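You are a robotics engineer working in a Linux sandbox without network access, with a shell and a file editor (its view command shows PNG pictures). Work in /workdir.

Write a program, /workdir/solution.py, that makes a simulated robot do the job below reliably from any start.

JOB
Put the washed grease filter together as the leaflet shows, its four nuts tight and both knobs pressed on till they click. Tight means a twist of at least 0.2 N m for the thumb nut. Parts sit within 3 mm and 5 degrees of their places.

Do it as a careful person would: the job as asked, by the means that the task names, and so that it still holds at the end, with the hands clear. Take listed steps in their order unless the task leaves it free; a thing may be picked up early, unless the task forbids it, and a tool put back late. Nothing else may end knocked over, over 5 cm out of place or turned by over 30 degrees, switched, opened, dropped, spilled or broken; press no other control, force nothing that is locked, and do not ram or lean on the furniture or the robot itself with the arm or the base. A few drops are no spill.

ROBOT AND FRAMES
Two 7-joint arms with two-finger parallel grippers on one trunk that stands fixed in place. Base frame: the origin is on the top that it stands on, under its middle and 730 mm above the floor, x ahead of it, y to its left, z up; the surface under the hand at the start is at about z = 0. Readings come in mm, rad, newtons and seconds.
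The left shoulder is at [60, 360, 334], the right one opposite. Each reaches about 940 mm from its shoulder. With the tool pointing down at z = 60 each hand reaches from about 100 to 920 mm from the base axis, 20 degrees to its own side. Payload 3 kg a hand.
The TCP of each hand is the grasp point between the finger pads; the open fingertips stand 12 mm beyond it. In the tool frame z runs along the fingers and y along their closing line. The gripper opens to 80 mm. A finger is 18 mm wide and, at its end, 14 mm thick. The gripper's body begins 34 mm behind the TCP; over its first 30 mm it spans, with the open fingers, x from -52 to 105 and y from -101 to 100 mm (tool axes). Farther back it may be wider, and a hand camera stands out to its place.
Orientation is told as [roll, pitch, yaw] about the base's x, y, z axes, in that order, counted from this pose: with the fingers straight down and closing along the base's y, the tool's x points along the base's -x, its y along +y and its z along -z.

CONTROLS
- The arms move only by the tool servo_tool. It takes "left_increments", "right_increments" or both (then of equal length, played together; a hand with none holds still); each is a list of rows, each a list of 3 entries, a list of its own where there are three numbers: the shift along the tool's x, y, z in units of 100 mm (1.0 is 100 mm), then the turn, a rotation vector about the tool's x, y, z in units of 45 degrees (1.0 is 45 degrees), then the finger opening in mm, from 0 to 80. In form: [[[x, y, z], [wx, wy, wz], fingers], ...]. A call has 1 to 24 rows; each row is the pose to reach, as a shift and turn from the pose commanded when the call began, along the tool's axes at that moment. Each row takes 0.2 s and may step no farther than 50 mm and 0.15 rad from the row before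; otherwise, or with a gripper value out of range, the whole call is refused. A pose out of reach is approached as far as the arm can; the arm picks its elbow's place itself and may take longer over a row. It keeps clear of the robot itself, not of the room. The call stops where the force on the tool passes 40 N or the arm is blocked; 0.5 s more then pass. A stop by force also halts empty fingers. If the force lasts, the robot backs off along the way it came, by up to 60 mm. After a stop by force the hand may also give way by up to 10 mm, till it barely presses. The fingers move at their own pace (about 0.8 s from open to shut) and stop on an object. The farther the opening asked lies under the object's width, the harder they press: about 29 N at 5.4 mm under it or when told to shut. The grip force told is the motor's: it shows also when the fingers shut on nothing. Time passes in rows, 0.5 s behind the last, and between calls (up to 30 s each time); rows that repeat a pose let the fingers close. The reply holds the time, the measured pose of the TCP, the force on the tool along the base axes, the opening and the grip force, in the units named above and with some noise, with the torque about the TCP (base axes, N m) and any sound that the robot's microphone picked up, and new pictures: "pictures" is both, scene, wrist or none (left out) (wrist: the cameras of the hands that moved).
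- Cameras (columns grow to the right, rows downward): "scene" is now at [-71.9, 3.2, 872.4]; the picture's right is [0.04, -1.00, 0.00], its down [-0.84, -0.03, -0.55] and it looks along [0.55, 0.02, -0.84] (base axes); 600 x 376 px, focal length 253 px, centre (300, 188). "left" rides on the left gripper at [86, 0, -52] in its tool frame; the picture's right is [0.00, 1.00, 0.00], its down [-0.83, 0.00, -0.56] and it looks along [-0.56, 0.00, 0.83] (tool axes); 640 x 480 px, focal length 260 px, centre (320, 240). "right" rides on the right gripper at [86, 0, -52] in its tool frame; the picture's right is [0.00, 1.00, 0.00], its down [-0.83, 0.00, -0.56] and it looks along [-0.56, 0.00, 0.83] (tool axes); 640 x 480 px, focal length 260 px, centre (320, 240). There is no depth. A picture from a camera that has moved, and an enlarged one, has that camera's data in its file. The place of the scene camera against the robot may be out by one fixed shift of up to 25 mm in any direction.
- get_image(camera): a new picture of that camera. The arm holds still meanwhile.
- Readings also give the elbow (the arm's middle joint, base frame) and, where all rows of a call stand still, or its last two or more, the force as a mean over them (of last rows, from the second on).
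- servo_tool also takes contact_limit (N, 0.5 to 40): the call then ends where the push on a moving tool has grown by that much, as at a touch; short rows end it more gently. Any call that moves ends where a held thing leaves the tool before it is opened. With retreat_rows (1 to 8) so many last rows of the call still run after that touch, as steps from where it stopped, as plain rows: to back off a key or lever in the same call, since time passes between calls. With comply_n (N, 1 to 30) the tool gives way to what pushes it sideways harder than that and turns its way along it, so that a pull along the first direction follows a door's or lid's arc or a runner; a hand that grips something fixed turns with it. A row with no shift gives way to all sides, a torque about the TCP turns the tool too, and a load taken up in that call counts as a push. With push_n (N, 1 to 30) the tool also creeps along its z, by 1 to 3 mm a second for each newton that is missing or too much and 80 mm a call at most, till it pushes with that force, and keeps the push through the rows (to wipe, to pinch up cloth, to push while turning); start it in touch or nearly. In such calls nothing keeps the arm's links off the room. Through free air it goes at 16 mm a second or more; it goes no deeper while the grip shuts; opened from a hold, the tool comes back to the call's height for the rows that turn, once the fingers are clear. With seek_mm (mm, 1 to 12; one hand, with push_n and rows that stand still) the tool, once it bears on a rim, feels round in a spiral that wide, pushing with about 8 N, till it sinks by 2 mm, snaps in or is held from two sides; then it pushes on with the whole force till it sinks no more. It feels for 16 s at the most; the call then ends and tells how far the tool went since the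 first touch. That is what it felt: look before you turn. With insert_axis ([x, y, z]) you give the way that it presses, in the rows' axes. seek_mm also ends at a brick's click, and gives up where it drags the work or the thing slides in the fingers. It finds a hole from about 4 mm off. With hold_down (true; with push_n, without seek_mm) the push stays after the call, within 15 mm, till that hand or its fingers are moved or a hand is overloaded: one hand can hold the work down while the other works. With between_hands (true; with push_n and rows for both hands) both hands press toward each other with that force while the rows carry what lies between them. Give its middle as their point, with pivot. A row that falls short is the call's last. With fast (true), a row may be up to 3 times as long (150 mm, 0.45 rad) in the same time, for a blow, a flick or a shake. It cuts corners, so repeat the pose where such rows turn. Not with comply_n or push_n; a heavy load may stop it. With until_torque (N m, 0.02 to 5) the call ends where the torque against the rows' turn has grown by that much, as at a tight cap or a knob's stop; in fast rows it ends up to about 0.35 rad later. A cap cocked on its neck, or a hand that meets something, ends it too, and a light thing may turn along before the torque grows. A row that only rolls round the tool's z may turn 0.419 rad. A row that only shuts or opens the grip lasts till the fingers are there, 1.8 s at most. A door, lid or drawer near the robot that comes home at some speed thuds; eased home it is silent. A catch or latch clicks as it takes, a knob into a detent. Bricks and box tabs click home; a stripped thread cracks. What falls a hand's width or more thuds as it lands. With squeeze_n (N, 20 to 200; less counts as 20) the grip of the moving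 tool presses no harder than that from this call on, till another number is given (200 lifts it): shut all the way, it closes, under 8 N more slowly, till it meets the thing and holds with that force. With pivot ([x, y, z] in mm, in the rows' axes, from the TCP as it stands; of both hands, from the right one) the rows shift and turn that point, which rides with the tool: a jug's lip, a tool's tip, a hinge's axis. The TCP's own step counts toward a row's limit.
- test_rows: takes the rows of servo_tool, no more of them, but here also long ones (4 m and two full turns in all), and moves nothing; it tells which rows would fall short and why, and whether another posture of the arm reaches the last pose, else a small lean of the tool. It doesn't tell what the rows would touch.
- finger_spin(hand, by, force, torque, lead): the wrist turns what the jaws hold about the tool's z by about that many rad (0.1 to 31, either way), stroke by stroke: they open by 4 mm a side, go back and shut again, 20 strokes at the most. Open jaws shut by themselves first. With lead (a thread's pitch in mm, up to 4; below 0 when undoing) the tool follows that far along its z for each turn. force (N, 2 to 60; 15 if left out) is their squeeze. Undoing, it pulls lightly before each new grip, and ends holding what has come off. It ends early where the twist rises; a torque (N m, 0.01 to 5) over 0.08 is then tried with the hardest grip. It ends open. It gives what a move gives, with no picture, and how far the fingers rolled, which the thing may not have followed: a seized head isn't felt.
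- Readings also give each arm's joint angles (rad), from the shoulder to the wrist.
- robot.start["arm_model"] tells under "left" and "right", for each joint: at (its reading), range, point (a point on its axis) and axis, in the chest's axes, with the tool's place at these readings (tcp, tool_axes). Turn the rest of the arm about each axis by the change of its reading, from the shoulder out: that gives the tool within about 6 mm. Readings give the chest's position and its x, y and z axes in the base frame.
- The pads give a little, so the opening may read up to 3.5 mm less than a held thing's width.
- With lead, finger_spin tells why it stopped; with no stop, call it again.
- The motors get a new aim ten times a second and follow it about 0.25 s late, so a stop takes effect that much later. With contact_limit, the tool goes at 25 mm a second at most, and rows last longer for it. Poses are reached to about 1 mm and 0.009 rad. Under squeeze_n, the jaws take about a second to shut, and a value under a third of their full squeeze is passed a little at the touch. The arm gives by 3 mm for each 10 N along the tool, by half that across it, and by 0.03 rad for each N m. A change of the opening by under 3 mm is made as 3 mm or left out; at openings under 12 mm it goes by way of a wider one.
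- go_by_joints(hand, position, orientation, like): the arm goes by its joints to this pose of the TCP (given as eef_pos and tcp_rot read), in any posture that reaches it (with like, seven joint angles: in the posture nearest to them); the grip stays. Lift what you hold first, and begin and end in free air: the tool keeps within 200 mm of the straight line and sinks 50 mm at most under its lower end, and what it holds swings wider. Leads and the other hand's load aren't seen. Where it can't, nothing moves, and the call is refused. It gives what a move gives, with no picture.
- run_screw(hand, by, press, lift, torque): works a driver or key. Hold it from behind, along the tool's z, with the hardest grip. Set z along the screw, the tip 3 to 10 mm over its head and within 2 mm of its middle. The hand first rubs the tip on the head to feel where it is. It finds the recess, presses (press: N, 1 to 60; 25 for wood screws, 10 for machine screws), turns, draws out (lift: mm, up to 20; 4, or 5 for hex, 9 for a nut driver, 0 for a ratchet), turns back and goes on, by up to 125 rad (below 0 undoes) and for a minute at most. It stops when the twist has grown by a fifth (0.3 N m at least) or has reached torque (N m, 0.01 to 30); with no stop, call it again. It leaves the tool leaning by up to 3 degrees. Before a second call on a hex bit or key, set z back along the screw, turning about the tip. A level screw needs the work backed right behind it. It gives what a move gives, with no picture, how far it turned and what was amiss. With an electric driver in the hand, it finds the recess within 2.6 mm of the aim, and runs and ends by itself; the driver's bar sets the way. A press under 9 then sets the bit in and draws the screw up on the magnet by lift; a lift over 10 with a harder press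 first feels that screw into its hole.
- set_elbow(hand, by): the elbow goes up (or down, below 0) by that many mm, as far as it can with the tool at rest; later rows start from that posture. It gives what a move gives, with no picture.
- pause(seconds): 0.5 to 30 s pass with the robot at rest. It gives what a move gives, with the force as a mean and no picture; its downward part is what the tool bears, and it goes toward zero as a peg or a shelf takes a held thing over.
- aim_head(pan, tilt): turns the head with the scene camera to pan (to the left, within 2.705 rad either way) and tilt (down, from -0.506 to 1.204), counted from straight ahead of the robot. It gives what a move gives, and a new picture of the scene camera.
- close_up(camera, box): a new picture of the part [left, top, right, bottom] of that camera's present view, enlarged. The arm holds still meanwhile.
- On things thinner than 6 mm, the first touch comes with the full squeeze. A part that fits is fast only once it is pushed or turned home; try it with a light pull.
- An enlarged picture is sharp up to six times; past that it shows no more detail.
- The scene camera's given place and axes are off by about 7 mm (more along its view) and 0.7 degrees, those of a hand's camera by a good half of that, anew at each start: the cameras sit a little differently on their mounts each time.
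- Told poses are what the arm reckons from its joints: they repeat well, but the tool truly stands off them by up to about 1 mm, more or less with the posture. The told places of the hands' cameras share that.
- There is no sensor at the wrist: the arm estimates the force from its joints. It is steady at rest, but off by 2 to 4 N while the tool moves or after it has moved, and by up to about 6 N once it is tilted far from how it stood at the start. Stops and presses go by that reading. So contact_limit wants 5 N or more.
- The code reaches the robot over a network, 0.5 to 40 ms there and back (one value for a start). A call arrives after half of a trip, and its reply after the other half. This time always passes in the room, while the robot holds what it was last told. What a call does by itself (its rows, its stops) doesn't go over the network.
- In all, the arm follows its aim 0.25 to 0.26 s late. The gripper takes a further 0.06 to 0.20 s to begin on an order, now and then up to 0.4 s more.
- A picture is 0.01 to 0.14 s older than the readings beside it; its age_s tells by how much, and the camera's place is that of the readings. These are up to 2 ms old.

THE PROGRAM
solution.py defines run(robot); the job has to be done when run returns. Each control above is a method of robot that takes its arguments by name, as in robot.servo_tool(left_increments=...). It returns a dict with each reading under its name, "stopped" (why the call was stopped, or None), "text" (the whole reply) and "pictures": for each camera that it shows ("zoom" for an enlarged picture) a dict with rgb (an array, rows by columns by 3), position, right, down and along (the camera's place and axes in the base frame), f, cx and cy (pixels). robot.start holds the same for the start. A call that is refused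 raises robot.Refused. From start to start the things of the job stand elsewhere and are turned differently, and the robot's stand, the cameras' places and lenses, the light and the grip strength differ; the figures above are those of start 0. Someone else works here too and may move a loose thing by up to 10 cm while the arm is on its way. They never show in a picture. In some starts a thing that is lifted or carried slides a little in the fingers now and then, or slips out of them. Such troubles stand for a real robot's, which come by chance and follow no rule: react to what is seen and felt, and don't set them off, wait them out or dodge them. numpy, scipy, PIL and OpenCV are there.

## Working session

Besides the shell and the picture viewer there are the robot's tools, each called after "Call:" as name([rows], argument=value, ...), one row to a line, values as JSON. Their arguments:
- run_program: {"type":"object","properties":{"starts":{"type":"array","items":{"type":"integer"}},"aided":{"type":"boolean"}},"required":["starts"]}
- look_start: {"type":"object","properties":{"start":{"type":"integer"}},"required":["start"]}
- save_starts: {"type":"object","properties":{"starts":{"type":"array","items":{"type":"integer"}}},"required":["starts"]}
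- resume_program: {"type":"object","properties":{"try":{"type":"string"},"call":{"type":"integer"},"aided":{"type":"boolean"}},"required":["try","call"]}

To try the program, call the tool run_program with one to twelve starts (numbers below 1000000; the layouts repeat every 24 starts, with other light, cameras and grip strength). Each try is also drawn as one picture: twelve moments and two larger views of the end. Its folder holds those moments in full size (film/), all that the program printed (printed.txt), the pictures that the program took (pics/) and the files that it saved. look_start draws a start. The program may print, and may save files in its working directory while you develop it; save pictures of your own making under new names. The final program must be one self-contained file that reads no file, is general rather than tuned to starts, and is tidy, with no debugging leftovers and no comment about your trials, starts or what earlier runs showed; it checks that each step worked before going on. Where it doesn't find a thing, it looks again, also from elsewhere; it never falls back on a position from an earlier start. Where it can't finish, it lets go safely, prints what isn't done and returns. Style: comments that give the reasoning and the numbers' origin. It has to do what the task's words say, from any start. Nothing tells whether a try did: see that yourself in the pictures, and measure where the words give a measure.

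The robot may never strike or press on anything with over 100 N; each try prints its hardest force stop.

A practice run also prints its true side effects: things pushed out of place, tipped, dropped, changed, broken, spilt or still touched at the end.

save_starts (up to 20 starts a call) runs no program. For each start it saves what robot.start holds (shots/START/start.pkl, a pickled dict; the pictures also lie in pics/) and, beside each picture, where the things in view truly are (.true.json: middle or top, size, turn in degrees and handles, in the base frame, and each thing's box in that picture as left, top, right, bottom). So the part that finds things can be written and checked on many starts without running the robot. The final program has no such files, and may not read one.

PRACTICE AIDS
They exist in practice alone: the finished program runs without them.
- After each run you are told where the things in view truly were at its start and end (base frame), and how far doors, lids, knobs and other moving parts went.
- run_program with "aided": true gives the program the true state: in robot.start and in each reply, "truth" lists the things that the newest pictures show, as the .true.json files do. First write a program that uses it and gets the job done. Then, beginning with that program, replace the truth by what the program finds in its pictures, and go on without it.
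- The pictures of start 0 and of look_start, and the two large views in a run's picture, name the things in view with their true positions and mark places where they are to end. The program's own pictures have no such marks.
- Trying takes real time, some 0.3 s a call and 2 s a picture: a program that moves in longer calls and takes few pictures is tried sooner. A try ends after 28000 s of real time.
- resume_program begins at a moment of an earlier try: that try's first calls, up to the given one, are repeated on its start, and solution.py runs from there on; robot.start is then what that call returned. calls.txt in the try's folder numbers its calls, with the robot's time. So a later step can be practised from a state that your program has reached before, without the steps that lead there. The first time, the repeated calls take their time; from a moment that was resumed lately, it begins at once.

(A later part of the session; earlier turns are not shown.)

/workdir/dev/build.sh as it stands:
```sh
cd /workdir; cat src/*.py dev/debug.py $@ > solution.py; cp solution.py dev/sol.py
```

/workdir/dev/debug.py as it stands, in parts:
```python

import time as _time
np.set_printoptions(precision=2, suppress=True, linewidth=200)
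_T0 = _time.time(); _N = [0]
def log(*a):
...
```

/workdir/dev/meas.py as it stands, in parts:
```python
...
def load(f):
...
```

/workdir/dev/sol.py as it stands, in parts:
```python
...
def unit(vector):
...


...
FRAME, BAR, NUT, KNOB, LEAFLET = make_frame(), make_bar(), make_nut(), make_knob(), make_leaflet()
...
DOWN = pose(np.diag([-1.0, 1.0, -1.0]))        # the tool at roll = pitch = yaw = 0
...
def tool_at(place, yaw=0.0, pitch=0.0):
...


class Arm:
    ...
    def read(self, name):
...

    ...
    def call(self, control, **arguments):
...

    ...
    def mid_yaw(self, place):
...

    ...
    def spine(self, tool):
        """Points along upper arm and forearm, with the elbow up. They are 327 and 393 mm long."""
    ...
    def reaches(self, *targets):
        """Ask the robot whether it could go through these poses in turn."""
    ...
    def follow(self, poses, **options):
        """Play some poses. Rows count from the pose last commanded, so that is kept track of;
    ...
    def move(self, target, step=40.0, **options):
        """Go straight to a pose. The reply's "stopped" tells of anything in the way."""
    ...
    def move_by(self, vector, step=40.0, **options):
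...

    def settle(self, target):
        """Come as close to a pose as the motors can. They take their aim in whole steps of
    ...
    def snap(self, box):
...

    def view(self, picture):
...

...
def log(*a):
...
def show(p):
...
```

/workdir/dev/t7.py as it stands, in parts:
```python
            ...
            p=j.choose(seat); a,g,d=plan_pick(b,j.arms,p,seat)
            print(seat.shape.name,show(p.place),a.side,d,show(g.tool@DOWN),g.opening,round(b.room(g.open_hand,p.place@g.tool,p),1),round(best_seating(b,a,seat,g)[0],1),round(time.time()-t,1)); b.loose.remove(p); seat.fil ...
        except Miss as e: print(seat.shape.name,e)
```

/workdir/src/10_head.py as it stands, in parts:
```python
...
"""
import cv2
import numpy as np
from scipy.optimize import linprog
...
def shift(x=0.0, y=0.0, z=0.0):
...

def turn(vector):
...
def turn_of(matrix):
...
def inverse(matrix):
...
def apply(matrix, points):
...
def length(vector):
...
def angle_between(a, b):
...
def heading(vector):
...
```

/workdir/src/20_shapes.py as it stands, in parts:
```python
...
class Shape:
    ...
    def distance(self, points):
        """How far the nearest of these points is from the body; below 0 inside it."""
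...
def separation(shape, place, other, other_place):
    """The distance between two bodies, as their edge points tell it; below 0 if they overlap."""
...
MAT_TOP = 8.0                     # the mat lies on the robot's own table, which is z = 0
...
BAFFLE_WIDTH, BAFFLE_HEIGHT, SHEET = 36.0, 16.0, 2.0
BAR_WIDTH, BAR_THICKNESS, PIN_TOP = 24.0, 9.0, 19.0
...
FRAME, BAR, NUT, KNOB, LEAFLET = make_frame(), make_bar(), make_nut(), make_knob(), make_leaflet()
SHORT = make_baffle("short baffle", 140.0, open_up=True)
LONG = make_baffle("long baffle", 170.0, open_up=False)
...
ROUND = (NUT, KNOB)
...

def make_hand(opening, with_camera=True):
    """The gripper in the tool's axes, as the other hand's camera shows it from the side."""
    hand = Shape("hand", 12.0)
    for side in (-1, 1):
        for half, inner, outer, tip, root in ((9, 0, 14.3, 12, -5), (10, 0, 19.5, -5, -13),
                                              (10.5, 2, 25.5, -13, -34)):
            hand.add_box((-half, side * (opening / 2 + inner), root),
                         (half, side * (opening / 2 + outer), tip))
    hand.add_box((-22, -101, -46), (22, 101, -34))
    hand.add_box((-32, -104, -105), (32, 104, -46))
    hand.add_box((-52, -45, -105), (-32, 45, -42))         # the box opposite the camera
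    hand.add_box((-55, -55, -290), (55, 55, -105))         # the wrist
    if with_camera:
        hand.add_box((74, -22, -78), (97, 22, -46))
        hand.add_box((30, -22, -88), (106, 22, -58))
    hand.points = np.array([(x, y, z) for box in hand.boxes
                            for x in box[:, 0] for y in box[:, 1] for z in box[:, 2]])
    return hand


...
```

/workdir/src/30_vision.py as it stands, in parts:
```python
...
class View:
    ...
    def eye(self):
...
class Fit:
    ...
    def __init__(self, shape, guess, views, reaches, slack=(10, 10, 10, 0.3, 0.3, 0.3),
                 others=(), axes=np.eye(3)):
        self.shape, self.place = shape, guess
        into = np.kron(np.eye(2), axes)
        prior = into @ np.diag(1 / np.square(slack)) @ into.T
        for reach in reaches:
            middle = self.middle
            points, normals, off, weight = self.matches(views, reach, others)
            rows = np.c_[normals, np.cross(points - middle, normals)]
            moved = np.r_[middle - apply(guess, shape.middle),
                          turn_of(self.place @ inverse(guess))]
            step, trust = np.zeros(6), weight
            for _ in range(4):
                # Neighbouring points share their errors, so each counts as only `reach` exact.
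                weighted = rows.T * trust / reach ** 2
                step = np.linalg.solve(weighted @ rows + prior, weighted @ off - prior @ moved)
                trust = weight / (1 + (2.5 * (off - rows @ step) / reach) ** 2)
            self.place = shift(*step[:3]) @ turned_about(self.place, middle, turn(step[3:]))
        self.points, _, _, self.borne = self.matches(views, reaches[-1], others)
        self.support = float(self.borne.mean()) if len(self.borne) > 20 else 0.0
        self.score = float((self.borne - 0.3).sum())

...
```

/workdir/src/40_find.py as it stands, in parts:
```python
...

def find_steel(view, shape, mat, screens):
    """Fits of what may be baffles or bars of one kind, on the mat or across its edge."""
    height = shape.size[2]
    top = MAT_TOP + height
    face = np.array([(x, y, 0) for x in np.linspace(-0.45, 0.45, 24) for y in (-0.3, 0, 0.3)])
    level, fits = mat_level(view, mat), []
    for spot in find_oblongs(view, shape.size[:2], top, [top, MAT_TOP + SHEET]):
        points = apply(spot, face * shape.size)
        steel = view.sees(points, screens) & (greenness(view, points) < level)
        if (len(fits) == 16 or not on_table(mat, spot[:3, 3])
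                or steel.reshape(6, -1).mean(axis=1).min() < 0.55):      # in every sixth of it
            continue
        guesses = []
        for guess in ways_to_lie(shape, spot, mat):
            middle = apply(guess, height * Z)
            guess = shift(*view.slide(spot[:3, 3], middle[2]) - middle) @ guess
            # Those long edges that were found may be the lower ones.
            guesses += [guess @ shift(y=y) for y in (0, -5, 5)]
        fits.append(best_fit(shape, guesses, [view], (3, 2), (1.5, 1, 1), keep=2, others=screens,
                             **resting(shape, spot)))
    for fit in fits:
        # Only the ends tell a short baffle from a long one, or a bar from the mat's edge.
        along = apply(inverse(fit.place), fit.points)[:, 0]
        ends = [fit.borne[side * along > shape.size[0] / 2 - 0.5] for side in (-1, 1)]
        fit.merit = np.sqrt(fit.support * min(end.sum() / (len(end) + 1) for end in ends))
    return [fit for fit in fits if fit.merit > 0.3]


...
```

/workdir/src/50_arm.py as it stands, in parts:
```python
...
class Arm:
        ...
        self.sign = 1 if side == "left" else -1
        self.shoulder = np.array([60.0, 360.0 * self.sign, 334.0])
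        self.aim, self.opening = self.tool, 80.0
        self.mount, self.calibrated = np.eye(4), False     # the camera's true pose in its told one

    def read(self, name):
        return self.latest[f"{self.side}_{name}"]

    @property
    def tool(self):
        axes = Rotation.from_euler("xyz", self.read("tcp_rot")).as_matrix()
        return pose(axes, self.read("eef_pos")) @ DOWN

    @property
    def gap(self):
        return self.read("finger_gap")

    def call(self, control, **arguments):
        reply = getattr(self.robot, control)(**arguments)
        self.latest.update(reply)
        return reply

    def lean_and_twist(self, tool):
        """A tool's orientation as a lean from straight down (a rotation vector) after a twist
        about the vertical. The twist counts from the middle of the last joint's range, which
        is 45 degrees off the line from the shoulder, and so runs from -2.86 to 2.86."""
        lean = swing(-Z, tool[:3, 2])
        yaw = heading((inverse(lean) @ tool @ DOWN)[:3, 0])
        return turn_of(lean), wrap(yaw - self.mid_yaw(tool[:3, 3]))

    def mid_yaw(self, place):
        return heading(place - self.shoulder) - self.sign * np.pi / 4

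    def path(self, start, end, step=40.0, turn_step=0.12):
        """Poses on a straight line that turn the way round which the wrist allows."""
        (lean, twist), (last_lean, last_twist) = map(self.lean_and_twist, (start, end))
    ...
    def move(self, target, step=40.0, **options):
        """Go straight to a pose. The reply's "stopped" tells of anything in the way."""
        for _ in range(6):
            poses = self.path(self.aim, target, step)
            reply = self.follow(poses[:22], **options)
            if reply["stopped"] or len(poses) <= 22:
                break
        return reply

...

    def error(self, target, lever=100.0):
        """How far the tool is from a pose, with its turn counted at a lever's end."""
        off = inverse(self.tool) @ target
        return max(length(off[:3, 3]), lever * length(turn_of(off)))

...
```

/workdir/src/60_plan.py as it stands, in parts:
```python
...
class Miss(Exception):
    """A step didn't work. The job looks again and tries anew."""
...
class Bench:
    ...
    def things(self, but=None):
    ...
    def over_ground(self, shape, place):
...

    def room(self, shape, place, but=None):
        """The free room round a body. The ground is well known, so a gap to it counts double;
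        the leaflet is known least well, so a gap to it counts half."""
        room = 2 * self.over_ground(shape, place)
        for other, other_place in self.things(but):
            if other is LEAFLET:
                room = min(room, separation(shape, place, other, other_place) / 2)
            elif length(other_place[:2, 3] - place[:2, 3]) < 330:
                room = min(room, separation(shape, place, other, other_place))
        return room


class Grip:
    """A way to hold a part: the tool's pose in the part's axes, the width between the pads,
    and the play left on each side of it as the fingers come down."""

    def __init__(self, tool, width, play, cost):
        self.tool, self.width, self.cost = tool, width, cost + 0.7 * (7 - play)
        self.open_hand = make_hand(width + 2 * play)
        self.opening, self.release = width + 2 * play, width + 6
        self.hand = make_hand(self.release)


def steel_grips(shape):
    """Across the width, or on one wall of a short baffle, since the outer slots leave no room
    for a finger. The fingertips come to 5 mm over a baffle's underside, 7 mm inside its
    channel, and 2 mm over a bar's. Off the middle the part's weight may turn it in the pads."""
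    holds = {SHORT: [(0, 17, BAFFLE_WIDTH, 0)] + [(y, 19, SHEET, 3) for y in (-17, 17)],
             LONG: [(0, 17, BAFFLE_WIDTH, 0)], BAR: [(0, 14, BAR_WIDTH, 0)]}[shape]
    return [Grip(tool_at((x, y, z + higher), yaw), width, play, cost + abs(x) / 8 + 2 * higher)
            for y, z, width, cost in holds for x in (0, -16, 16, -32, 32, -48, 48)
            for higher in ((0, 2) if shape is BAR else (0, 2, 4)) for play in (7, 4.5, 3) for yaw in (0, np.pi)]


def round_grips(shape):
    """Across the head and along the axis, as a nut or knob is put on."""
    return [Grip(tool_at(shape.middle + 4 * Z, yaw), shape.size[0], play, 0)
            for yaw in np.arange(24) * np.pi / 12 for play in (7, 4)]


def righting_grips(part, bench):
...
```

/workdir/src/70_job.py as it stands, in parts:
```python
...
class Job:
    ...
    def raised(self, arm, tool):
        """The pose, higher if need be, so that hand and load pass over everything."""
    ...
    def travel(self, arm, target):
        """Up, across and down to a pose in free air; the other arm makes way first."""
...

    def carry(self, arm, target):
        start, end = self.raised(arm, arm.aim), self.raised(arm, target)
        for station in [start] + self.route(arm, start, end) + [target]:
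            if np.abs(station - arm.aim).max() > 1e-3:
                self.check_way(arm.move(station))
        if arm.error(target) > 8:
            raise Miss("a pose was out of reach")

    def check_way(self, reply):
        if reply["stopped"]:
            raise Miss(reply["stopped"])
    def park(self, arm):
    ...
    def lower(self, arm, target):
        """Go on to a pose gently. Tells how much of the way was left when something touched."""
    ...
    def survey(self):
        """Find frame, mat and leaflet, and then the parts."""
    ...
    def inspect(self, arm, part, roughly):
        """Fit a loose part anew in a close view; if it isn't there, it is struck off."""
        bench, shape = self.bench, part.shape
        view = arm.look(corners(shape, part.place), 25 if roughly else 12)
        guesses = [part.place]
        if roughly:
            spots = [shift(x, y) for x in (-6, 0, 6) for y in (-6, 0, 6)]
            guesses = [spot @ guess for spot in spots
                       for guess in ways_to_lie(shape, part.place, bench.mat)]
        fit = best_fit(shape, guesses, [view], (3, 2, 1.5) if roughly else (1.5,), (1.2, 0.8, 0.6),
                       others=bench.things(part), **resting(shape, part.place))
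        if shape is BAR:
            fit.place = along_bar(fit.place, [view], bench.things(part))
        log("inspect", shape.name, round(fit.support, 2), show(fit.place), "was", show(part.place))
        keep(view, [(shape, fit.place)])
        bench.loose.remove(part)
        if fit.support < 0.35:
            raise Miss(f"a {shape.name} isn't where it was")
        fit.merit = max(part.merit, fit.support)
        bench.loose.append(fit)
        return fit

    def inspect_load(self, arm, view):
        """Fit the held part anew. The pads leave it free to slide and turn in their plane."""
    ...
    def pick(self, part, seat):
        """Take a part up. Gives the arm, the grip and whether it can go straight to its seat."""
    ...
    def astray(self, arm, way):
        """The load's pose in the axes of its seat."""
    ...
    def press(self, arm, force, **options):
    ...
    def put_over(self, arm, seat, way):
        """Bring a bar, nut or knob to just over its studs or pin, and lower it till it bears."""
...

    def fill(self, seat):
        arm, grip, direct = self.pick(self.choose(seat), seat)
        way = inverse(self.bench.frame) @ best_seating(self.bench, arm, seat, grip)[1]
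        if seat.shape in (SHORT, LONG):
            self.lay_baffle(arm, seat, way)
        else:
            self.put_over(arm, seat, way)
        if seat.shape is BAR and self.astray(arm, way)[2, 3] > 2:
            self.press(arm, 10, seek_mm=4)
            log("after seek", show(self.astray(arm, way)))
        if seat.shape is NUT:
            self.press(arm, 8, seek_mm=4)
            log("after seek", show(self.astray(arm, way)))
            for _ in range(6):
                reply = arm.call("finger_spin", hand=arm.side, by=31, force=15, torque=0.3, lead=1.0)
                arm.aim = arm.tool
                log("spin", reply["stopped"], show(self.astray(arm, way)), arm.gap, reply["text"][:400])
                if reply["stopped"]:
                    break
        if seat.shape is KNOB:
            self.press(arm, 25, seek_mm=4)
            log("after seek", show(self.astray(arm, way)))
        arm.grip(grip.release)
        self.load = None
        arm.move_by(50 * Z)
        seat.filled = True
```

```bash
cd /workdir && python3 - <<'EOF'
s=open('src/30_vision.py').read()
s=s.replace('''        into = np.kron(np.eye(2), axes)
''','''        sight = np.vstack([np.linspace(self.middle, view.eye, 30) for view in views])
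        spread = np.linalg.norm(shape.points - shape.middle, axis=1).max() + 15
        others = [(other, place) for other, place in others
                  if other.distance(apply(inverse(place), sight)) < spread]
        into = np.kron(np.eye(2), axes)
''')
open('src/30_vision.py','w').write(s)

s=open('src/20_shapes.py').read()
s=s.replace("def make_hand(","@functools.lru_cache(maxsize=64)\ndef make_hand(")
open('src/20_shapes.py','w').write(s)
s=open('src/10_head.py').read()
s=s.replace("import cv2\n","import functools\n\nimport cv2\n")
open('src/10_head.py','w').write(s)

s=open('src/60_plan.py').read()
a=s.index("    def room(")
s=s[:a]+'''    def room(self, shape, place, but=None):
        """The free room round a body, up to 100 mm. The ground is well known, so a gap to it
        counts double; the leaflet is known least well, so a gap to it counts half."""
        room = 100.0
        for other, other_place in self.things(but):
            if other is LEAFLET or length(other_place[:2, 3] - place[:2, 3]) < 250 + other.points.max():
                room = min(room, separation(shape, place, other, other_place) / (1 + (other is LEAFLET)))
        return room


class Grip:
    """A way to hold a part: the tool's pose in the part's axes, the width between the pads,
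    and the play left on each side of it as the fingers come down."""

    def __init__(self, tool, width, play, cost):
        self.tool, self.width, self.cost = tool, width, cost + 0.7 * (7 - play)
        self.opening, self.release = width + 2 * play, width + 6


def steel_grips(shape):
    """Across the width, or on one wall of a short baffle, since the outer slots leave no room
    for a finger. The fingertips come to 5 mm over a baffle's underside, 7 mm inside its
    channel, and 2.5 mm over a bar's. Off the middle the part's weight may turn it in the pads."""
    holds = {SHORT: [(0, 17, BAFFLE_WIDTH, 0)] + [(y, 19, SHEET, 3) for y in (-17, 17)],
             LONG: [(0, 17, BAFFLE_WIDTH, 0)], BAR: [(0, 14.5, BAR_WIDTH, 0)]}[shape]
    return [Grip(tool_at((x, y, z + higher), yaw, pitch), width, play,
                 cost + abs(x) * shape.size[0] / 1e3 + 2 * higher + 20 * abs(pitch))
            for y, z, width, cost in holds for x in (0, -16, 16, -32, 32, -48, 48)
            for higher in (0, 2, 4) for play in (7, 4.5, 3) for yaw in (0, np.pi)
            for pitch in (0, -0.25, 0.25) if z + higher < shape.size[2] + 8.5]


def round_grips(shape):
    """Across the head and along the axis, as a nut or knob is put on."""
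    return [Grip(tool_at(shape.middle + 4 * Z, yaw), shape.size[0], play, 0)
            for yaw in np.arange(24) * np.pi / 12 for play in (7, 4)]


def leaning_grips(part, bench):
    """Grips across the head of a nut or knob, with the tool leaning. It leans as far toward
    the part's top as the ground allows; leaning back the other way then turns the part by some
    80 degrees, from its head to its side or from its side to its foot."""
    axis, width = part.place[:3, 2], part.shape.size[0]
    yaws = (np.arange(16) * np.pi / 8 if abs(axis[2]) > 0.9
            else heading(axis) + np.array([0, np.pi]))
    grips = []
    for yaw in yaws:
        for pitch in np.radians(np.arange(-35, 51, 5)):
            tool = tool_at(part.middle, yaw, pitch) @ shift(z=-3)
            tool = shift(z=max(0, 2 - bench.over_ground(make_hand(width + 14), tool))) @ tool
            x, _, z = apply(inverse(tool), part.middle)
            if abs(x) < 8.5 and z < 11:                     # still between the pads
                cost = 20 * angle_between(-tool[:3, 2], axis) + np.hypot(x, z) / 2
                grips += [Grip(inverse(part.place) @ tool, width, play, cost) for play in (7, 4)]
    return grips


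def crowding(bench, arm, opening, tool, but=None):
    """What it costs to stand at a pose, for want of room or reach; inf where it can't be."""
    hand, strain = make_hand(opening), arm.strain(tool)
    if strain > 1:
        return np.inf
    links = LEAFLET.distance(apply(inverse(bench.leaflet), arm.spine(tool))) - 70
    room = min(3 * bench.over_ground(hand, tool), links / 10)
    if room < 1:
        return np.inf
    room = min(room, bench.room(hand, tool, but))
    if room < 1:
        return np.inf
    return 1.5 * max(0, 6 - room) + 30 * max(0, strain - 0.85) + 3 * strain


def best_seating(bench, arm, seat, grip):
    """The cost of the best way to stand at a seat with this grip, and the part's pose in the
    frame's axes. A round part may go on at any turn, the others either way round."""
    count = 12 if seat.shape in ROUND else 2
    ways = [seat.place @ turn(2 * np.pi * k / count * Z) for k in range(count)]
    return min(((crowding(bench, arm, grip.release, bench.frame @ way @ grip.tool), way)
                for way in ways), key=lambda option: option[0])


def in_reach(options):
    """The first of some options (arm, tool, ...) that the robot says it reaches, or None.
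    Where a lean has been refused twice, the rest with that lean aren't asked about."""
    refused = []
    for option in options:
        arm, tool = option[:2]
        if len(refused) == 40:
            break
        if sum(other is arm and length(axis - tool[:3, 2]) < 0.05 for other, axis in refused) < 2:
            if arm.reaches(shift(z=90) @ tool, tool):
                return option
            refused.append((arm, tool[:3, 2]))
    return None


def ranked_grips(bench, arms, part, grips, seat):
    """Arm, tool pose and grip for all ways to take a part (and to bring it to a seat, if one
    is given), the cheapest first. Dear ones are only worked out if they are asked for."""
    queue = []
    for arm in arms:
        # A round part turns freely at its seat, so all its grips fare alike there.
        alike = seat and part.shape in ROUND and best_seating(bench, arm, seat, grips[0])[0]
        for grip in grips:
            tool = part.place @ grip.tool
            # Little turning from where the hand is saves time and keeps plans steady.
            cost = (grip.cost + 0.6 * length(turn_of(inverse(arm.aim) @ tool))
                    + 2 * (length(arm.aim[:2, 3] - tool[:2, 3]) > 80))
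            queue.append((cost + alike if alike else cost, len(queue), False, alike, arm, tool, grip))
    heapq.heapify(queue)
    while queue and queue[0][0] < np.inf:
        cost, number, checked, alike, arm, tool, grip = heapq.heappop(queue)
        if checked:
            yield arm, tool, grip
            continue
        cost += crowding(bench, arm, grip.opening, tool, part)
        if seat and not alike and cost < np.inf:
            cost += best_seating(bench, arm, seat, grip)[0]
        heapq.heappush(queue, (cost, number, True, alike, arm, tool, grip))


def plan_pick(bench, arms, part, seat):
    """An arm and a grip for a part, and whether they take it straight to its seat. If nothing
    does, because it lies the wrong way up, too tightly or too far off, it is laid down first."""
    grips = round_grips(part.shape) if part.shape in ROUND else steel_grips(part.shape)
    direct = part.place[2, 2] > 0.9 and in_reach(ranked_grips(bench, arms, part, grips, seat))
    if part.shape in ROUND and not direct:
        grips = leaning_grips(part, bench)
    option = direct or in_reach(ranked_grips(bench, arms, part, grips, None))
    if not option:
        raise Miss(f"no way to take a {part.shape.name}")
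    return option[0], option[2], bool(direct)


def plan_aside(bench, arm, shape, held, opening):
    """A tool pose that sets the load down on free mat, where both arms can take it, and as
    nearly upright as the ground lets the hand lean."""
    leans = []
    for pitch in np.radians(np.arange(-35, 51, 5)):
        tool = tool_at((0, 0, 0), 0, pitch)
        part_low = apply(tool @ held, shape.points)[:, 2].min()
        low = min(part_low, apply(tool, make_hand(opening).points)[:, 2].min() - 1.5)
        tilt = angle_between((tool @ held)[:3, 2], Z)
        leans.append((tilt + 0.04 * (part_low - low), tilt, shift(z=MAT_TOP - low) @ tool))
    leans.sort(key=lambda lean: lean[0])

    def merit(spot):
        free = min(other.distance(apply(inverse(place), [spot + 25 * Z]))
                   for other, place in bench.things())
        return min(free, 90) - 0.2 * np.hypot(spot[0] - 470, spot[1])

    spots = sorted((apply(bench.mat, (x, y, 0)) * (1, 1, 0) for x in range(-140, 141, 35)
                    for y in range(-420, 421, 35)), key=merit, reverse=True)

    def options():
        for _, tilt, leaning in leans[:4]:
            for spot in spots[:30]:
                tools = [shift(*spot) @ turn(k * np.pi / 6 * Z) @ leaning for k in range(12)]
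                for tool, opposite in sorted(zip(tools, tools[6:] + tools[:6]),
                                             key=lambda pair: arm.strain(pair[0])):
                    # A part that comes to lie on its side is taken next from the other side.
                    if (crowding(bench, arm, opening, tool) < 7
                            and bench.room(shape, tool @ held) > 25
                            and bench.over_ground(shape, tool @ held) < 8
                            and (tilt < 0.4 or crowding(bench, arm, opening, opposite) < 7)):
                        yield arm, tool

    option = in_reach(options())
    if not option:
        raise Miss(f"no room to lay a {shape.name} down")
    return option[1]
'''
s=s.replace('''"""The free room round a body, up to 100 mm. The ground is well known, so a gap to it
        counts double; the leaflet is known least well, so a gap to it counts half."""''','''"""The free room round a body, up to 100 mm. The leaflet is known least well, so the
        gap to it counts half."""''')
open('src/60_plan.py','w').write(s)
s=open('src/10_head.py').read()
s=s.replace("import functools\n","import functools\nimport heapq\n")
open('src/10_head.py','w').write(s)

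s=open('src/70_job.py').read()
s=s.replace('''        way = inverse(self.bench.frame) @ best_seating(self.bench, arm, seat, grip)[1]
''','''        if not direct:
            self.lay_aside(arm, grip)
            return
        way = best_seating(self.bench, arm, seat, grip)[1]
''')
s=s.replace('''    def fill(self, seat):''','''    def lay_aside(self, arm, grip):
        bench, shape = self.bench, self.load[0]
        self.check_way(arm.move(self.raised(arm, arm.aim)))
        self.inspect_load(arm, arm.view(arm.snap([0, 0, 640, 480])))
        tool = plan_aside(bench, arm, *self.load, grip.opening)
        log("aside", show(tool @ DOWN), "part", show(tool @ self.load[1]))
        self.travel(arm, shift(z=12) @ tool)
        arm.settle(shift(z=12) @ tool)
        log("lowered", self.lower(arm, shift(z=-12) @ arm.aim))
        part = Part(shape, arm.tool @ self.load[1], 1.0)
        arm.grip(grip.opening)
        self.load = None
        bench.loose.append(part)
        self.check_way(arm.move_by(40 * Z))

    def fill(self, seat):''')
s=s.replace('''        fit.merit = max(part.merit, fit.support)
        bench.loose.append(fit)
        return fit''','''        bench.loose.append(Part(shape, fit.place, max(part.merit, fit.support)))
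        return bench.loose[-1]''')
s=s.replace('''        if seat.shape is BAR and self.astray(arm, way)[2, 3] > 2:
            self.press(arm, 10, seek_mm=4)
''','''        if seat.shape is BAR and self.astray(arm, way)[2, 3] > 2:
            self.press(arm, 10, **(dict(seek_mm=4) if self.astray(arm, way)[2, 3] > seat.lead_in - 3 else dict(comply_n=3)))
''')
open('src/70_job.py','w').write(s)
s=open('src/40_find.py').read()
s=s.replace('''def find_steel(''','''class Part:
    """A loose part as it is believed to lie. merit tells how sure that is, from 0 to 1."""

    def __init__(self, shape, place, merit):
        self.shape, self.place, self.merit = shape, place, merit
        self.middle = apply(place, shape.middle)


def find_steel(''')
open('src/40_find.py','w').write(s)
EOF
cat > dev/r1.py <<'EOF'
def run(robot):
    job = Job(robot)
    for seat in job.bench.seats[:11]: seat.filled = True
    job.survey()
    for seat in job.bench.seats[11:12] + job.bench.seats[15:16]:
        while not seat.filled: job.fill(seat)
    for arm in job.arms:
        job.park(arm)
EOF
sh dev/build.sh dev/r1.py; python3 -c "import solution"; cd dev; sed -i 's/round(b.room(g.open_hand,p.place@g.tool,p),1),//' t7.py; OMP_NUM_THREADS=1 python3 t7.py 3 | cut -c1-150
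```

```text
  14 parts [('she', 0.74, 428, -413, 16), ('clr', 0.72, 639, -153, 12), ('clr', 0.68, 695, -153, 12), ('she', 0.64, 693, -412, 16), ('loe', 0.63, 413,
  28 parts [('she', 0.74, 428, -413, 16), ('clr', 0.72, 639, -153, 12), ('she', 0.64, 693, -412, 16), ('she', 0.6, 627, -412, 16), ('she', 0.58, 533, 
short baffle (495.4 -412.5 8.1|-0.7 -0.6 88.9) right True (0.0 17.0 19.0|0.0 0.0 0.0) 16.0 2.0 1.4
short baffle (428.4 -412.9 8.0|0.6 0.6 90.3) right True (0.0 -17.0 19.0|0.0 0.0 0.0) 16.0 2.1 1.6
short baffle (626.8 -412.1 7.8|-0.6 -0.6 90.4) right True (0.0 17.0 19.0|0.0 0.0 0.0) 16.0 1.9 1.5
short baffle (692.9 -411.7 7.8|-0.9 -1.0 90.2) right True (0.0 17.0 19.0|0.0 0.0 180.0) 16.0 2.0 1.2
short baffle (533.4 -573.6 8.0|-0.3 -0.4 91.0) right True (0.0 0.0 17.0|0.0 0.0 0.0) 50.0 6.7 2.3
long baffle (516.2 119.7 7.8|1.5 1.3 90.5) right True (0.0 0.0 17.0|0.0 0.0 0.0) 50.0 2.0 0.6
long baffle (587.3 120.1 7.6|-0.9 -1.1 90.6) left True (0.0 0.0 17.0|0.0 0.0 180.0) 50.0 2.3 0.4
long baffle (412.1 128.7 7.6|-0.3 -0.4 82.8) right True (0.0 0.0 17.0|0.0 0.0 0.0) 50.0 6.7 1.5
long baffle (657.4 120.9 7.5|-1.4 -1.6 90.5) left True (0.0 0.0 17.0|0.0 0.0 180.0) 50.0 7.4 1.4
clamp bar (638.6 -153.3 7.3|-0.2 0.0 90.2) right True (0.0 0.0 14.5|0.0 0.0 0.0) 30.0 7.0 1.3
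clamp bar (694.1 -150.0 7.5|0.0 -0.5 90.7) right True (0.0 0.0 14.5|0.0 0.0 0.0) 38.0 7.0 0.7
thumb nut (631.9 250.6 12.9|0.4 -42.4 1.0) left False (1.5 0.0 15.0|-3.7 -0.0 -179.9) 39.0 4.3 0.1
thumb nut (705.3 217.4 8.1|0.9 -1.4 0.5) left True (0.0 0.0 14.5|0.0 0.0 15.0) 39.0 10.9 0.3
thumb nut (374.3 281.6 12.0|2.6 -88.4 2.7) left False (3.1 -0.0 11.1|0.0 78.5 -0.0) 39.0 inf 0.1
thumb nut no thumb nut was found
knob (669.8 -533.3 7.9|-0.3 -0.3 -0.1) right True (0.0 0.0 20.5|0.0 0.0 0.0) 41.0 2.2 0.3
knob (582.5 10.1 14.9|-64.3 4.5 -7.0) left False (-0.0 -4.6 20.6|23.1 23.0 -87.9) 41.0 2.7 0.2
```

Call:
resume_program(try="015_start1", call=245)

```text
start 1: the program ran to its end; ended at 662 s after 86 calls; force stops 1, the hardest at 40 N; side effects: none; picture: runs/017_start1/film.png
truly, at the start (base frame, mm): filter frame middle [437.0, 18.0, 37.0], turned 90.0 degrees; short baffle middle [622.0, -429.0, 16.0], turned 3.0 degrees; short baffle middle [590.0, -212.0, 16.0], turned 135.0 degrees; short baffle middle [498.0, -240.0, 16.0], turned -180.0 degrees; short baffle middle [432.0, -240.0, 16.0], turned -180.0 degrees; short baffle middle [351.0, -277.0, 16.0], turned 174.0 degrees; long baffle middle [595.0, 290.0, 16.0], turned -180.0 degrees; long baffle middle [525.0, 290.0, 16.0], turned -180.0 degrees; long baffle middle [455.0, 290.0, 16.0], turned -180.0 degrees; long baffle middle [385.0, 289.0, 16.0], turned -180.0 degrees; clamp bar middle [632.0, 19.0, 18.0], turned 90.0 degrees; clamp bar middle [576.0, 18.0, 18.0], turned 90.0 degrees; lifting knob middle [461.0, -349.0, 20.0], turned -44.0 degrees; lifting knob middle [427.0, -419.0, 20.0], turned -34.0 degrees; thumb nut middle [395.0, 466.0, 16.0], turned 117.0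 degrees; thumb nut middle [659.0, 286.0, 16.0], turned -155.0 degrees
truly, at the end (base frame, mm): filter frame middle [436.0, 18.0, 37.0], turned 90.0 degrees; short baffle middle [437.0, 18.0, 24.0], turned -89.0 degrees; short baffle middle [434.0, 130.0, 24.0], turned 90.0 degrees; short baffle middle [436.0, -38.0, 24.0], turned 91.0 degrees; short baffle middle [437.0, -94.0, 24.0], turned 90.0 degrees; short baffle middle [435.0, 74.0, 24.0], turned 91.0 degrees; long baffle middle [436.0, 45.0, 32.0], turned -90.0 degrees; long baffle middle [437.0, -10.0, 32.0], turned -89.0 degrees; long baffle middle [436.0, -66.0, 32.0], turned -90.0 degrees; long baffle middle [436.0, 102.0, 32.0], turned -89.0 degrees; clamp bar middle [510.0, 17.0, 50.0], turned 91.0 degrees; clamp bar middle [362.0, 18.0, 50.0], turned 91.0 degrees; lifting knob middle [461.0, -349.0, 20.0], turned -44.0 degrees; lifting knob middle [362.0, 18.0, 61.0], turned 57.0 degrees; thumb nut middle [361.0, 158.0, 57.0], turned 155.0 degrees; thumb nut middle [636.0, -16.0, 16.0], turned -143.0 degrees
eft_tcp_rot: [-0.021, -0.012, 1.571]
left_wrist_force: [0.8, -0.3, -0.7]
left_mean force: [0.83, -0.64, -0.64]
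left_torque: [0.05, 0.11, -0.03]
left_finger_gap: 38.9
left_grasp_force: 0.1
left_joint angles: [-0.419, 0.223, 0.841, 2.782, -0.77, 0.269, -3.555]
left_elbow: [198.0, 354.1, 630.0]
right_eef_pos: [499.8, -330.0, 409.9]
right_tcp_rot: [0.0
 383 spin None (0.3 0.2 3.3|-3.1 0.5 178.5) 38.9 time_s: 582.5
left_eef_pos: [361.2, 159.3, 68.1]
left_tcp_rot: [-0.016, -0.004, 1.552]
left_wrist_force: [0.3, -0.8, -0.7]
left_mean force: [0.22, -1.41, -1.22]
left_torque: [-0.08, 0.09, 0.0]
left_finger_gap: 38.9
left_grasp_force: 0.1
left_joint angles: [-0.513, 0.26, 0.909, 2.773, -0.852, 0.286, -3.526]
left_elbow: [205.9, 367.9, 625.9]
right_eef_pos: [499.8, -330.0, 409.9]
right_tcp_rot: [0.00
 448 spin the twist at the wrist rose to the torque asked for (-1.3 -0.8 2.4|1.4 0.2 -145.1) 38.6 time_s: 620.8
left_eef_pos: [361.4, 157.4, 67.2]
left_tcp_rot: [-0.007, 0.009, 2.187]
left_wrist_force: [-0.4, -0.6, 0.0]
left_mean force: [-0.23, -0.68, 0.35]
left_torque: [0.09, 0.04, 0.09]
left_finger_gap: 38.6
left_grasp_force: 0.1
left_joint angles: [-0.428, 0.239, 0.84, 2.78, -0.766, 0.26, -2.953]
left_elbow: [201.9, 357.0, 628.1]
right_eef_pos: [499.8, -330.0, 409.9]
right_tcp_rot: [0.001, 
 457 inspect knob 0.86 (427.0 -419.9 8.2|0.0 -0.2 -0.2) was (426.2 -420.1 7.9|-0.3 -0.2 -0.2)
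   k 8  459 pick right True (0.0 0.0 20.5|0.0 0.0 0.0) 41.0
 461 inspect knob 0.86 (426.9 -419.8 8.5|-0.1 0.1 -0.2) was (427.0 -419.9 8.2|0.0 -0.2 -0.2)
   k 9  469 shut 25.8 45.3 (-0.7 0.6 -0.0|-0.1 -0.1 0.1)
 494 load 0.78 (0.2 0.4 0.1|0.4 0.4 -0.0) in hand (0.3 0.2 20.6|0. gap 25.8
   k 10  494 frame 0.63 92 (-1.3 0.7 -0.8|-0.0 0.1 0.1) elbow [107.0, -197.0, 613.0] [1.6, 0.3, -0.6, 2.4, 0.4, 0.5, -1.0]
   k 11  502 lowered 10.62 [0.2, -0.3, -0.3] (-0.1 0.1 9.6|-0.1 0.1 0.2)
 512 press stopped in row 3 (right hand): it sank and bears again, or is held from two sides; the commanded pose is now the measured one {'time_s': 656.1, 'the right tool went since the first touch': [-0.7, 2.7, -9.9], 'heard': 'snap', 'stops so far': '1, the hardest at 40 N'} time_s: 656.1
left_eef_pos: [400.4, 539.6, 331.2]
left_tcp_rot: [0.005, 0.0, -0.005]
left_wrist_force: [-0.5, -1.1, -0.7]
left_mean force: [-0.54, -0.89, -0.57]
left_torque: [0.18, 0.05, -0.07]
left_finger_gap: 30.8
left_grasp_force: 0.1
left_joint angles: [-2.56, 0.862, 2.225, 2.527, -0.681, 1.304,
 512 after seek (2.7 0.6 -0.4|-0.2 -0.1 0.1)
```

```bash
cd /workdir && grep -vE "^(left|right|chest|head|parts)" runs/017_start1/printed.txt | grep -v parts | cut -c1-260; grep -E "joint angles" runs/017_start1/printed.txt | cut -c1-90; grep -E "finger_spin" -B1 runs/017_start1/calls.txt | tr '\n' ';'
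```

```text
  72 inspect thumb nut 0.7 (328.3 418.6 8.5|-1.0 2.5 -3.9) was (328.5 418.5 8.2|0.4 1.3 -0.5)
   k 1   74 pick left False (0.6 -0.0 15.5|0.5 12.5 4.0) 39.0
  76 inspect thumb nut 0.69 (327.6 418.5 9.2|-1.0 2.6 -4.0) was (328.3 418.6 8.5|-1.0 2.5 -3.9)
   k 2   80 shut 24.9 45.0 (0.3 -0.1 0.1|-0.1 0.1 -0.2)
  84 load 0.85 (1.2 0.3 -1.1|0.0 -1.7 -0.0) in hand (-2.0 0.2 14.0|0 gap 24.9
   k 3   85 aside (636.8 -17.1 23.4|-23.5 0.0 178.5) part (638.4 -17.3 9.4|-1.2 -1.4 176.0)
 104 lowered 1.5
 115 inspect thumb nut 0.66 (395.9 465.6 8.5|0.4 -2.0 -1.2) was (395.3 465.5 8.2|0.8 -0.4 0.1)
   k 4  116 pick left True (0.0 0.0 14.5|-0.0 -0.0 -150.0) 39.0
 118 inspect thumb nut 0.73 (395.7 466.1 9.8|-0.2 2.3 -1.3) was (395.9 465.6 8.5|0.4 -2.0 -1.2)
   k 5  124 shut 24.6 44.7 (0.3 0.6 0.1|-0.2 0.1 0.1)
 134 load 0.8 (0.3 -0.2 -0.2|0.3 -1.4 0.0) in hand (-0.1 -0.3 14.3| gap 24.6
   k 6  134 frame 0.73 141 (0.6 -0.0 2.3|-0.0 -0.1 0.2) elbow [136.0, 313.0, 648.0] [0.3, 0.0, 0.3, 2.8, -0.0, 0.3, -1.0]
   k 7  148 lowered 7.46 [0.5, -0.6, -0.5] (0.2 -0.1 6.5|0.0 0.1 -0.2)
 164 press stopped in row 3 (left hand): it sank and bears again, or is held from two sides; the commanded pose is now the measured one {'time_s': 455.1, 'the left tool went since the first touch': [-0.1, 0.0, 0.0], 'stops so far': '1, the hardest at 40 N'} ti
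 164 after seek (0.2 -0.0 6.5|-0.3 0.0 0.2)
 277 spin None (-0.2 -0.4 4.2|-3.9 0.5 179.5) 38.9 time_s: 519.8
 383 spin None (0.3 0.2 3.3|-3.1 0.5 178.5) 38.9 time_s: 582.5
 448 spin the twist at the wrist rose to the torque asked for (-1.3 -0.8 2.4|1.4 0.2 -145.1) 38.6 time_s: 620.8
 457 inspect knob 0.86 (427.0 -419.9 8.2|0.0 -0.2 -0.2) was (426.2 -420.1 7.9|-0.3 -0.2 -0.2)
   k 8  459 pick right True (0.0 0.0 20.5|0.0 0.0 0.0) 41.0
 461 inspect knob 0.86 (426.9 -419.8 8.5|-0.1 0.1 -0.2) was (427.0 -419.9 8.2|0.0 -0.2 -0.2)
   k 9  469 shut 25.8 45.3 (-0.7 0.6 -0.0|-0.1 -0.1 0.1)
 494 load 0.78 (0.2 0.4 0.1|0.4 0.4 -0.0) in hand (0.3 0.2 20.6|0. gap 25.8
   k 10  494 frame 0.63 92 (-1.3 0.7 -0.8|-0.0 0.1 0.1) elbow [107.0, -197.0, 613.0] [1.6, 0.3, -0.6, 2.4, 0.4, 0.5, -1.0]
   k 11  502 lowered 10.62 [0.2, -0.3, -0.3] (-0.1 0.1 9.6|-0.1 0.1 0.2)
 512 press stopped in row 3 (right hand): it sank and bears again, or is held from two sides; the commanded pose is now the measured one {'time_s': 656.1, 'the right tool went since the first touch': [-0.7, 2.7, -9.9], 'heard': 'snap', 'stops so far': '1, the 
 512 after seek (2.7 0.6 -0.4|-0.2 -0.1 0.1)
left_joint angles: [0.297, 0.12, 0.244, 2.82, -0.244, 0.216, -0.78
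left_joint angles: [-0.419, 0.223, 0.841, 2.782, -0.77, 0.269, -3.555]
left_joint angles: [-0.513, 0.26, 0.909, 2.773, -0.852, 0.286, -3.526]
left_joint angles: [-0.428, 0.239, 0.84, 2.78, -0.766, 0.26, -2.953]
left_joint angles: [-2.56, 0.862, 2.225, 2.527, -0.681, 1.304,
299 455.1 s servo_tool;300 519.8 s finger_spin;301 582.5 s finger_spin;302 620.8 s finger_spin;
```

View /workdir/runs/017_start1/film.png

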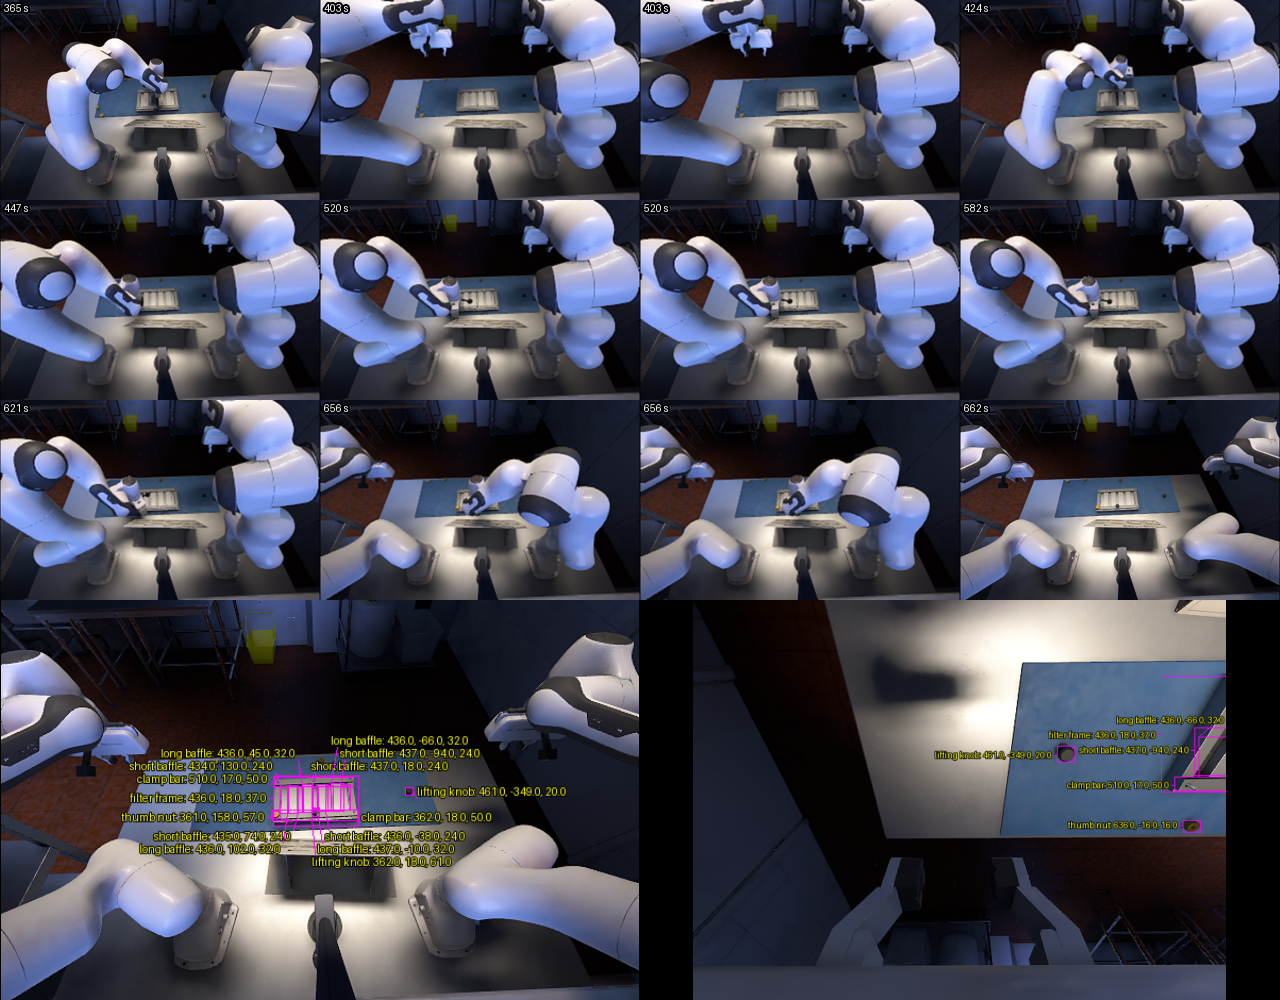

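```bash
cd /workdir
cat > dev/r2.py <<'EOF'
def extra(reply): return {k: v for k, v in reply.items() if not k.startswith(("left", "right", "chest", "head", "pictures", "text"))}
def run(robot):
    job = Job(robot); arm = job.arms[1]; arm.opening = 0
    def st(tag, r=None): log(tag, show(arm.tool @ DOWN), arm.gap, arm.read("wrist_force"), arm.read("torque"), arm.read("joint angles")[6], extra(r) if r else "")
    st("start")
    for by in (1, 3, 6):
        r = arm.call("finger_spin", hand="left", by=by, force=15, torque=0.3, lead=1.0); st(by, r)
    arm.aim = arm.tool
    base = arm.tool
    def at(twist, z):
        return tool_at(base[:3, 3] + z * Z, arm.mid_yaw(base[:3, 3]) + twist)
    z = 0
    for k in range(9):
        arm.opening = 33.; arm.move(at(2.6, z))
        arm.grip(0); st("shut")
        r = arm.follow([at(t, z - 1.0 * (2.6 - t) / 6.28) for t in np.linspace(2.6, -2.6, 14)[1:]], until_torque=0.3); st("turned", r)
        z -= 5.2 / 6.28
        arm.grip(33)
        if r["stopped"]: break
    arm.move_by(30 * Z); arm.snap([0, 0, 640, 480])
EOF
sh dev/build.sh dev/r2.py
```

```text
(no output)
```

Call:
resume_program(try="017_start1", call=299)

```text
start 1: the program crashed; ended at 479 s after 6 calls; force stops 2, the hardest at 40 N; side effects: none; picture: runs/018_start1/film.png
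truly, at the start (base frame, mm): filter frame middle [437.0, 18.0, 37.0], turned 90.0 degrees; short baffle middle [622.0, -429.0, 16.0], turned 3.0 degrees; short baffle middle [590.0, -212.0, 16.0], turned 135.0 degrees; short baffle middle [498.0, -240.0, 16.0], turned -180.0 degrees; short baffle middle [432.0, -240.0, 16.0], turned -180.0 degrees; short baffle middle [351.0, -277.0, 16.0], turned 174.0 degrees; long baffle middle [595.0, 290.0, 16.0], turned -180.0 degrees; long baffle middle [525.0, 290.0, 16.0], turned -180.0 degrees; long baffle middle [455.0, 290.0, 16.0], turned -180.0 degrees; long baffle middle [385.0, 289.0, 16.0], turned -180.0 degrees; clamp bar middle [632.0, 19.0, 18.0], turned 90.0 degrees; clamp bar middle [576.0, 18.0, 18.0], turned 90.0 degrees; lifting knob middle [461.0, -349.0, 20.0], turned -44.0 degrees; lifting knob middle [427.0, -419.0, 20.0], turned -34.0 degrees; thumb nut middle [395.0, 466.0, 16.0], turned 117.0 degrees; thumb nut middle [659.0, 286.0, 16.0], turned -155.0 degrees
truly, at the end (base frame, mm): filter frame middle [438.0, 18.0, 37.0], turned 90.0 degrees; short baffle middle [439.0, 18.0, 24.0], turned -90.0 degrees; short baffle middle [438.0, 130.0, 24.0], turned 90.0 degrees; short baffle middle [437.0, -38.0, 24.0], turned 90.0 degrees; short baffle middle [438.0, -94.0, 24.0], turned 90.0 degrees; short baffle middle [438.0, 74.0, 24.0], turned 90.0 degrees; long baffle middle [439.0, 45.0, 32.0], turned -90.0 degrees; long baffle middle [439.0, -10.0, 32.0], turned -90.0 degrees; long baffle middle [437.0, -67.0, 32.0], turned -90.0 degrees; long baffle middle [439.0, 102.0, 32.0], turned -90.0 degrees; clamp bar middle [512.0, 16.0, 50.0], turned 90.0 degrees; clamp bar middle [364.0, 18.0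, 50.0], turned 90.0 degrees; lifting knob middle [461.0, -349.0, 20.0], turned -44.0 degrees; lifting knob middle [427.0, -419.0, 20.0], turned -34.0 degrees; thumb nut middle [659.0, 286.0, 16.0], turned -155.0 degrees; thumb nut middle [636.0, -16.0, 16.0], turned -143.0 degrees
 130 start (377.2 239.5 20.9|2.2 0.5 -105.2) 0.0 [-0.5, -0.1, 2.3] [-0.07, 0.15, 0.19] -0.99 
 132 1 (377.2 239.6 21.9|2.4 0.5 -105.2) 0.0 [-0.1, -0.2, -0.2] [-0.13, 0.06, 0.18] -0.99 {'stopped': 'the jaws are shut, and hold nothing', 'time_s': 470.2, 'stops so far': '1, the hardest at 40 N', 'fingers rolled': 0.0, 'strokes': 0}
 134 3 (377.2 239.6 21.9|2.4 0.5 -105.2) 0.0 [-0.1, -0.2, -0.2] [-0.12, 0.07, 0.19] -0.99 {'stopped': 'the jaws are shut, and hold nothing', 'time_s': 472.2, 'stops so far': '1, the hardest at 40 N', 'fingers rolled': 0.0, 'strokes': 0}
 137 6 (377.2 239.6 21.9|2.4 0.5 -105.2) 0.0 [-0.1, -0.3, -0.2] [-0.11, 0.07, 0.18] -0.99 {'stopped': 'the jaws are shut, and hold nothing', 'time_s': 474.2, 'stops so far': '1, the hardest at 40 N', 'fingers rolled': 0.0, 'strokes': 0}
 144 shut (370.9 241.2 21.0|0.5 -0.8 -18.2) 0.0 [0.3, 0.2, 0.0] [-0.09, 0.09, 0.2] -0.01 
Traceback (most recent call last):
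  File "solution.py", line 1550, in run
    r = arm.follow([at(t, z - 1.0 * (2.6 - t) / 6.28) for t in np.linspace(2.6, -2.6, 14)[1:]], until_torque=0.3); st("turned", r)
  File "solution.py", line 899, in follow
    reply = self.call("servo_tool", **self.rows(poses), **options)
  File "solution.py", line 833, in call
    reply = getattr(self.robot, control)(**arguments)
Refused: row 1 steps farther than a row can; nothing moved
```

```bash
cd /workdir && python3 - <<'EOF'
s=open('src/50_arm.py').read()
s=s.replace('''        self.latest.update(reply)
        return reply
''','''        self.latest.update(reply)
        if reply["stopped"] and "40 N" in reply["stopped"] or reply.get("heard"): log("!!", reply["stopped"], reply.get("heard"))
        return reply
''')
s=s.replace('''    def error(self''','''    @property
    def twisted(self):
        """Whether the elbow has drifted round. It does so wherever the upper arm passes
        through the upright, and would in the end come down on the leaflet."""
        return abs(self.read("joint angles")[2]) > 0.6

    def untwist(self):
        """Go into the plain posture, elbow up, with the tool where it is."""
        tool = self.tool
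        azimuth = heading(tool[:3, 3] - self.shoulder)
        roll = self.lean_and_twist(tool)[1] - self.sign * np.pi / 4
        try:
            self.call("go_by_joints", hand=self.side, position=self.read("eef_pos"),
                      orientation=self.read("tcp_rot"), like=[-azimuth, 0, 0, 2.2, 0, 0.9, roll])
        except self.robot.Refused:
            self.call("set_elbow", hand=self.side, by=200)
        self.aim = self.tool
        log("untwisted", np.round(self.read("joint angles"), 1).tolist(), show(inverse(tool) @ self.tool))

    def error(self''')
s=s.replace('''        for _ in range(6):
            poses = self.path(self.aim, target, step)''','''        for _ in range(6):
            poses = self.path(self.aim, target, step)''')
open('src/50_arm.py','w').write(s)
s=open('src/70_job.py').read()
s=s.replace('''    def carry(self, arm, target):
''','''    def carry(self, arm, target):
        if arm.twisted and not self.load and length(target[:3, 3] - arm.aim[:3, 3]) > 100:
            # By its joints the tool may sink 50 mm and stray; up here it is over the leaflet.
            out = arm.shoulder + 560 * unit((target[:3, 3] - arm.shoulder) * (1, 1, 0))
            self.cross(arm, tool_at((*out[:2], 340), heading(out - arm.shoulder)))
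            arm.untwist()
        self.cross(arm, target)

    def cross(self, arm, target):
''')
open('src/70_job.py','w').write(s)
EOF
cat > dev/r2.py <<'EOF'
def extra(reply): return {k: v for k, v in reply.items() if not k.startswith(("left", "right", "chest", "head", "pictures", "text", "stops"))}
def run(robot):
    job = Job(robot)
    for seat in job.bench.seats[:11]: seat.filled = True
    job.survey()
    seat = job.bench.seats[13]
    part = min((p for p in job.bench.loose if p.shape is NUT), key=lambda p: length(p.middle - (659, 286, 20)))
    arm, grip, direct = job.pick(part, seat)
    way = best_seating(job.bench, arm, seat, grip)[1]
    job.put_over(arm, seat, way)
    def st(tag, r=None): log(tag, show(arm.tool @ DOWN), arm.gap, arm.read("wrist_force"), arm.read("torque"), arm.read("joint angles")[6], extra(r) if r else "")
    st("start")
    for by in (1, 3, 6):
        r = arm.call("finger_spin", hand=arm.side, by=by, force=15, torque=0.3, lead=1.0); st(by, r)
    arm.aim = arm.tool
    base = arm.tool
    def at(twist, z):
        return tool_at(base[:3, 3] + z * Z, arm.mid_yaw(base[:3, 3]) + twist)
    z = 0
    for k in range(12):
        arm.opening = 33.; arm.move(at(2.6, z))
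        arm.grip(0); st("shut")
        r = arm.follow([at(t, z - 1.0 * (2.6 - t) / 6.28) for t in np.linspace(2.6, -2.6, 15)[1:]], until_torque=0.3); st("turned", r)
        z -= 5.2 / 6.28
        arm.grip(33)
        if r["stopped"]: break
    arm.move_by(30 * Z); arm.snap([0, 0, 640, 480])
EOF
sh dev/build.sh dev/r2.py
```

```text
(no output)
```

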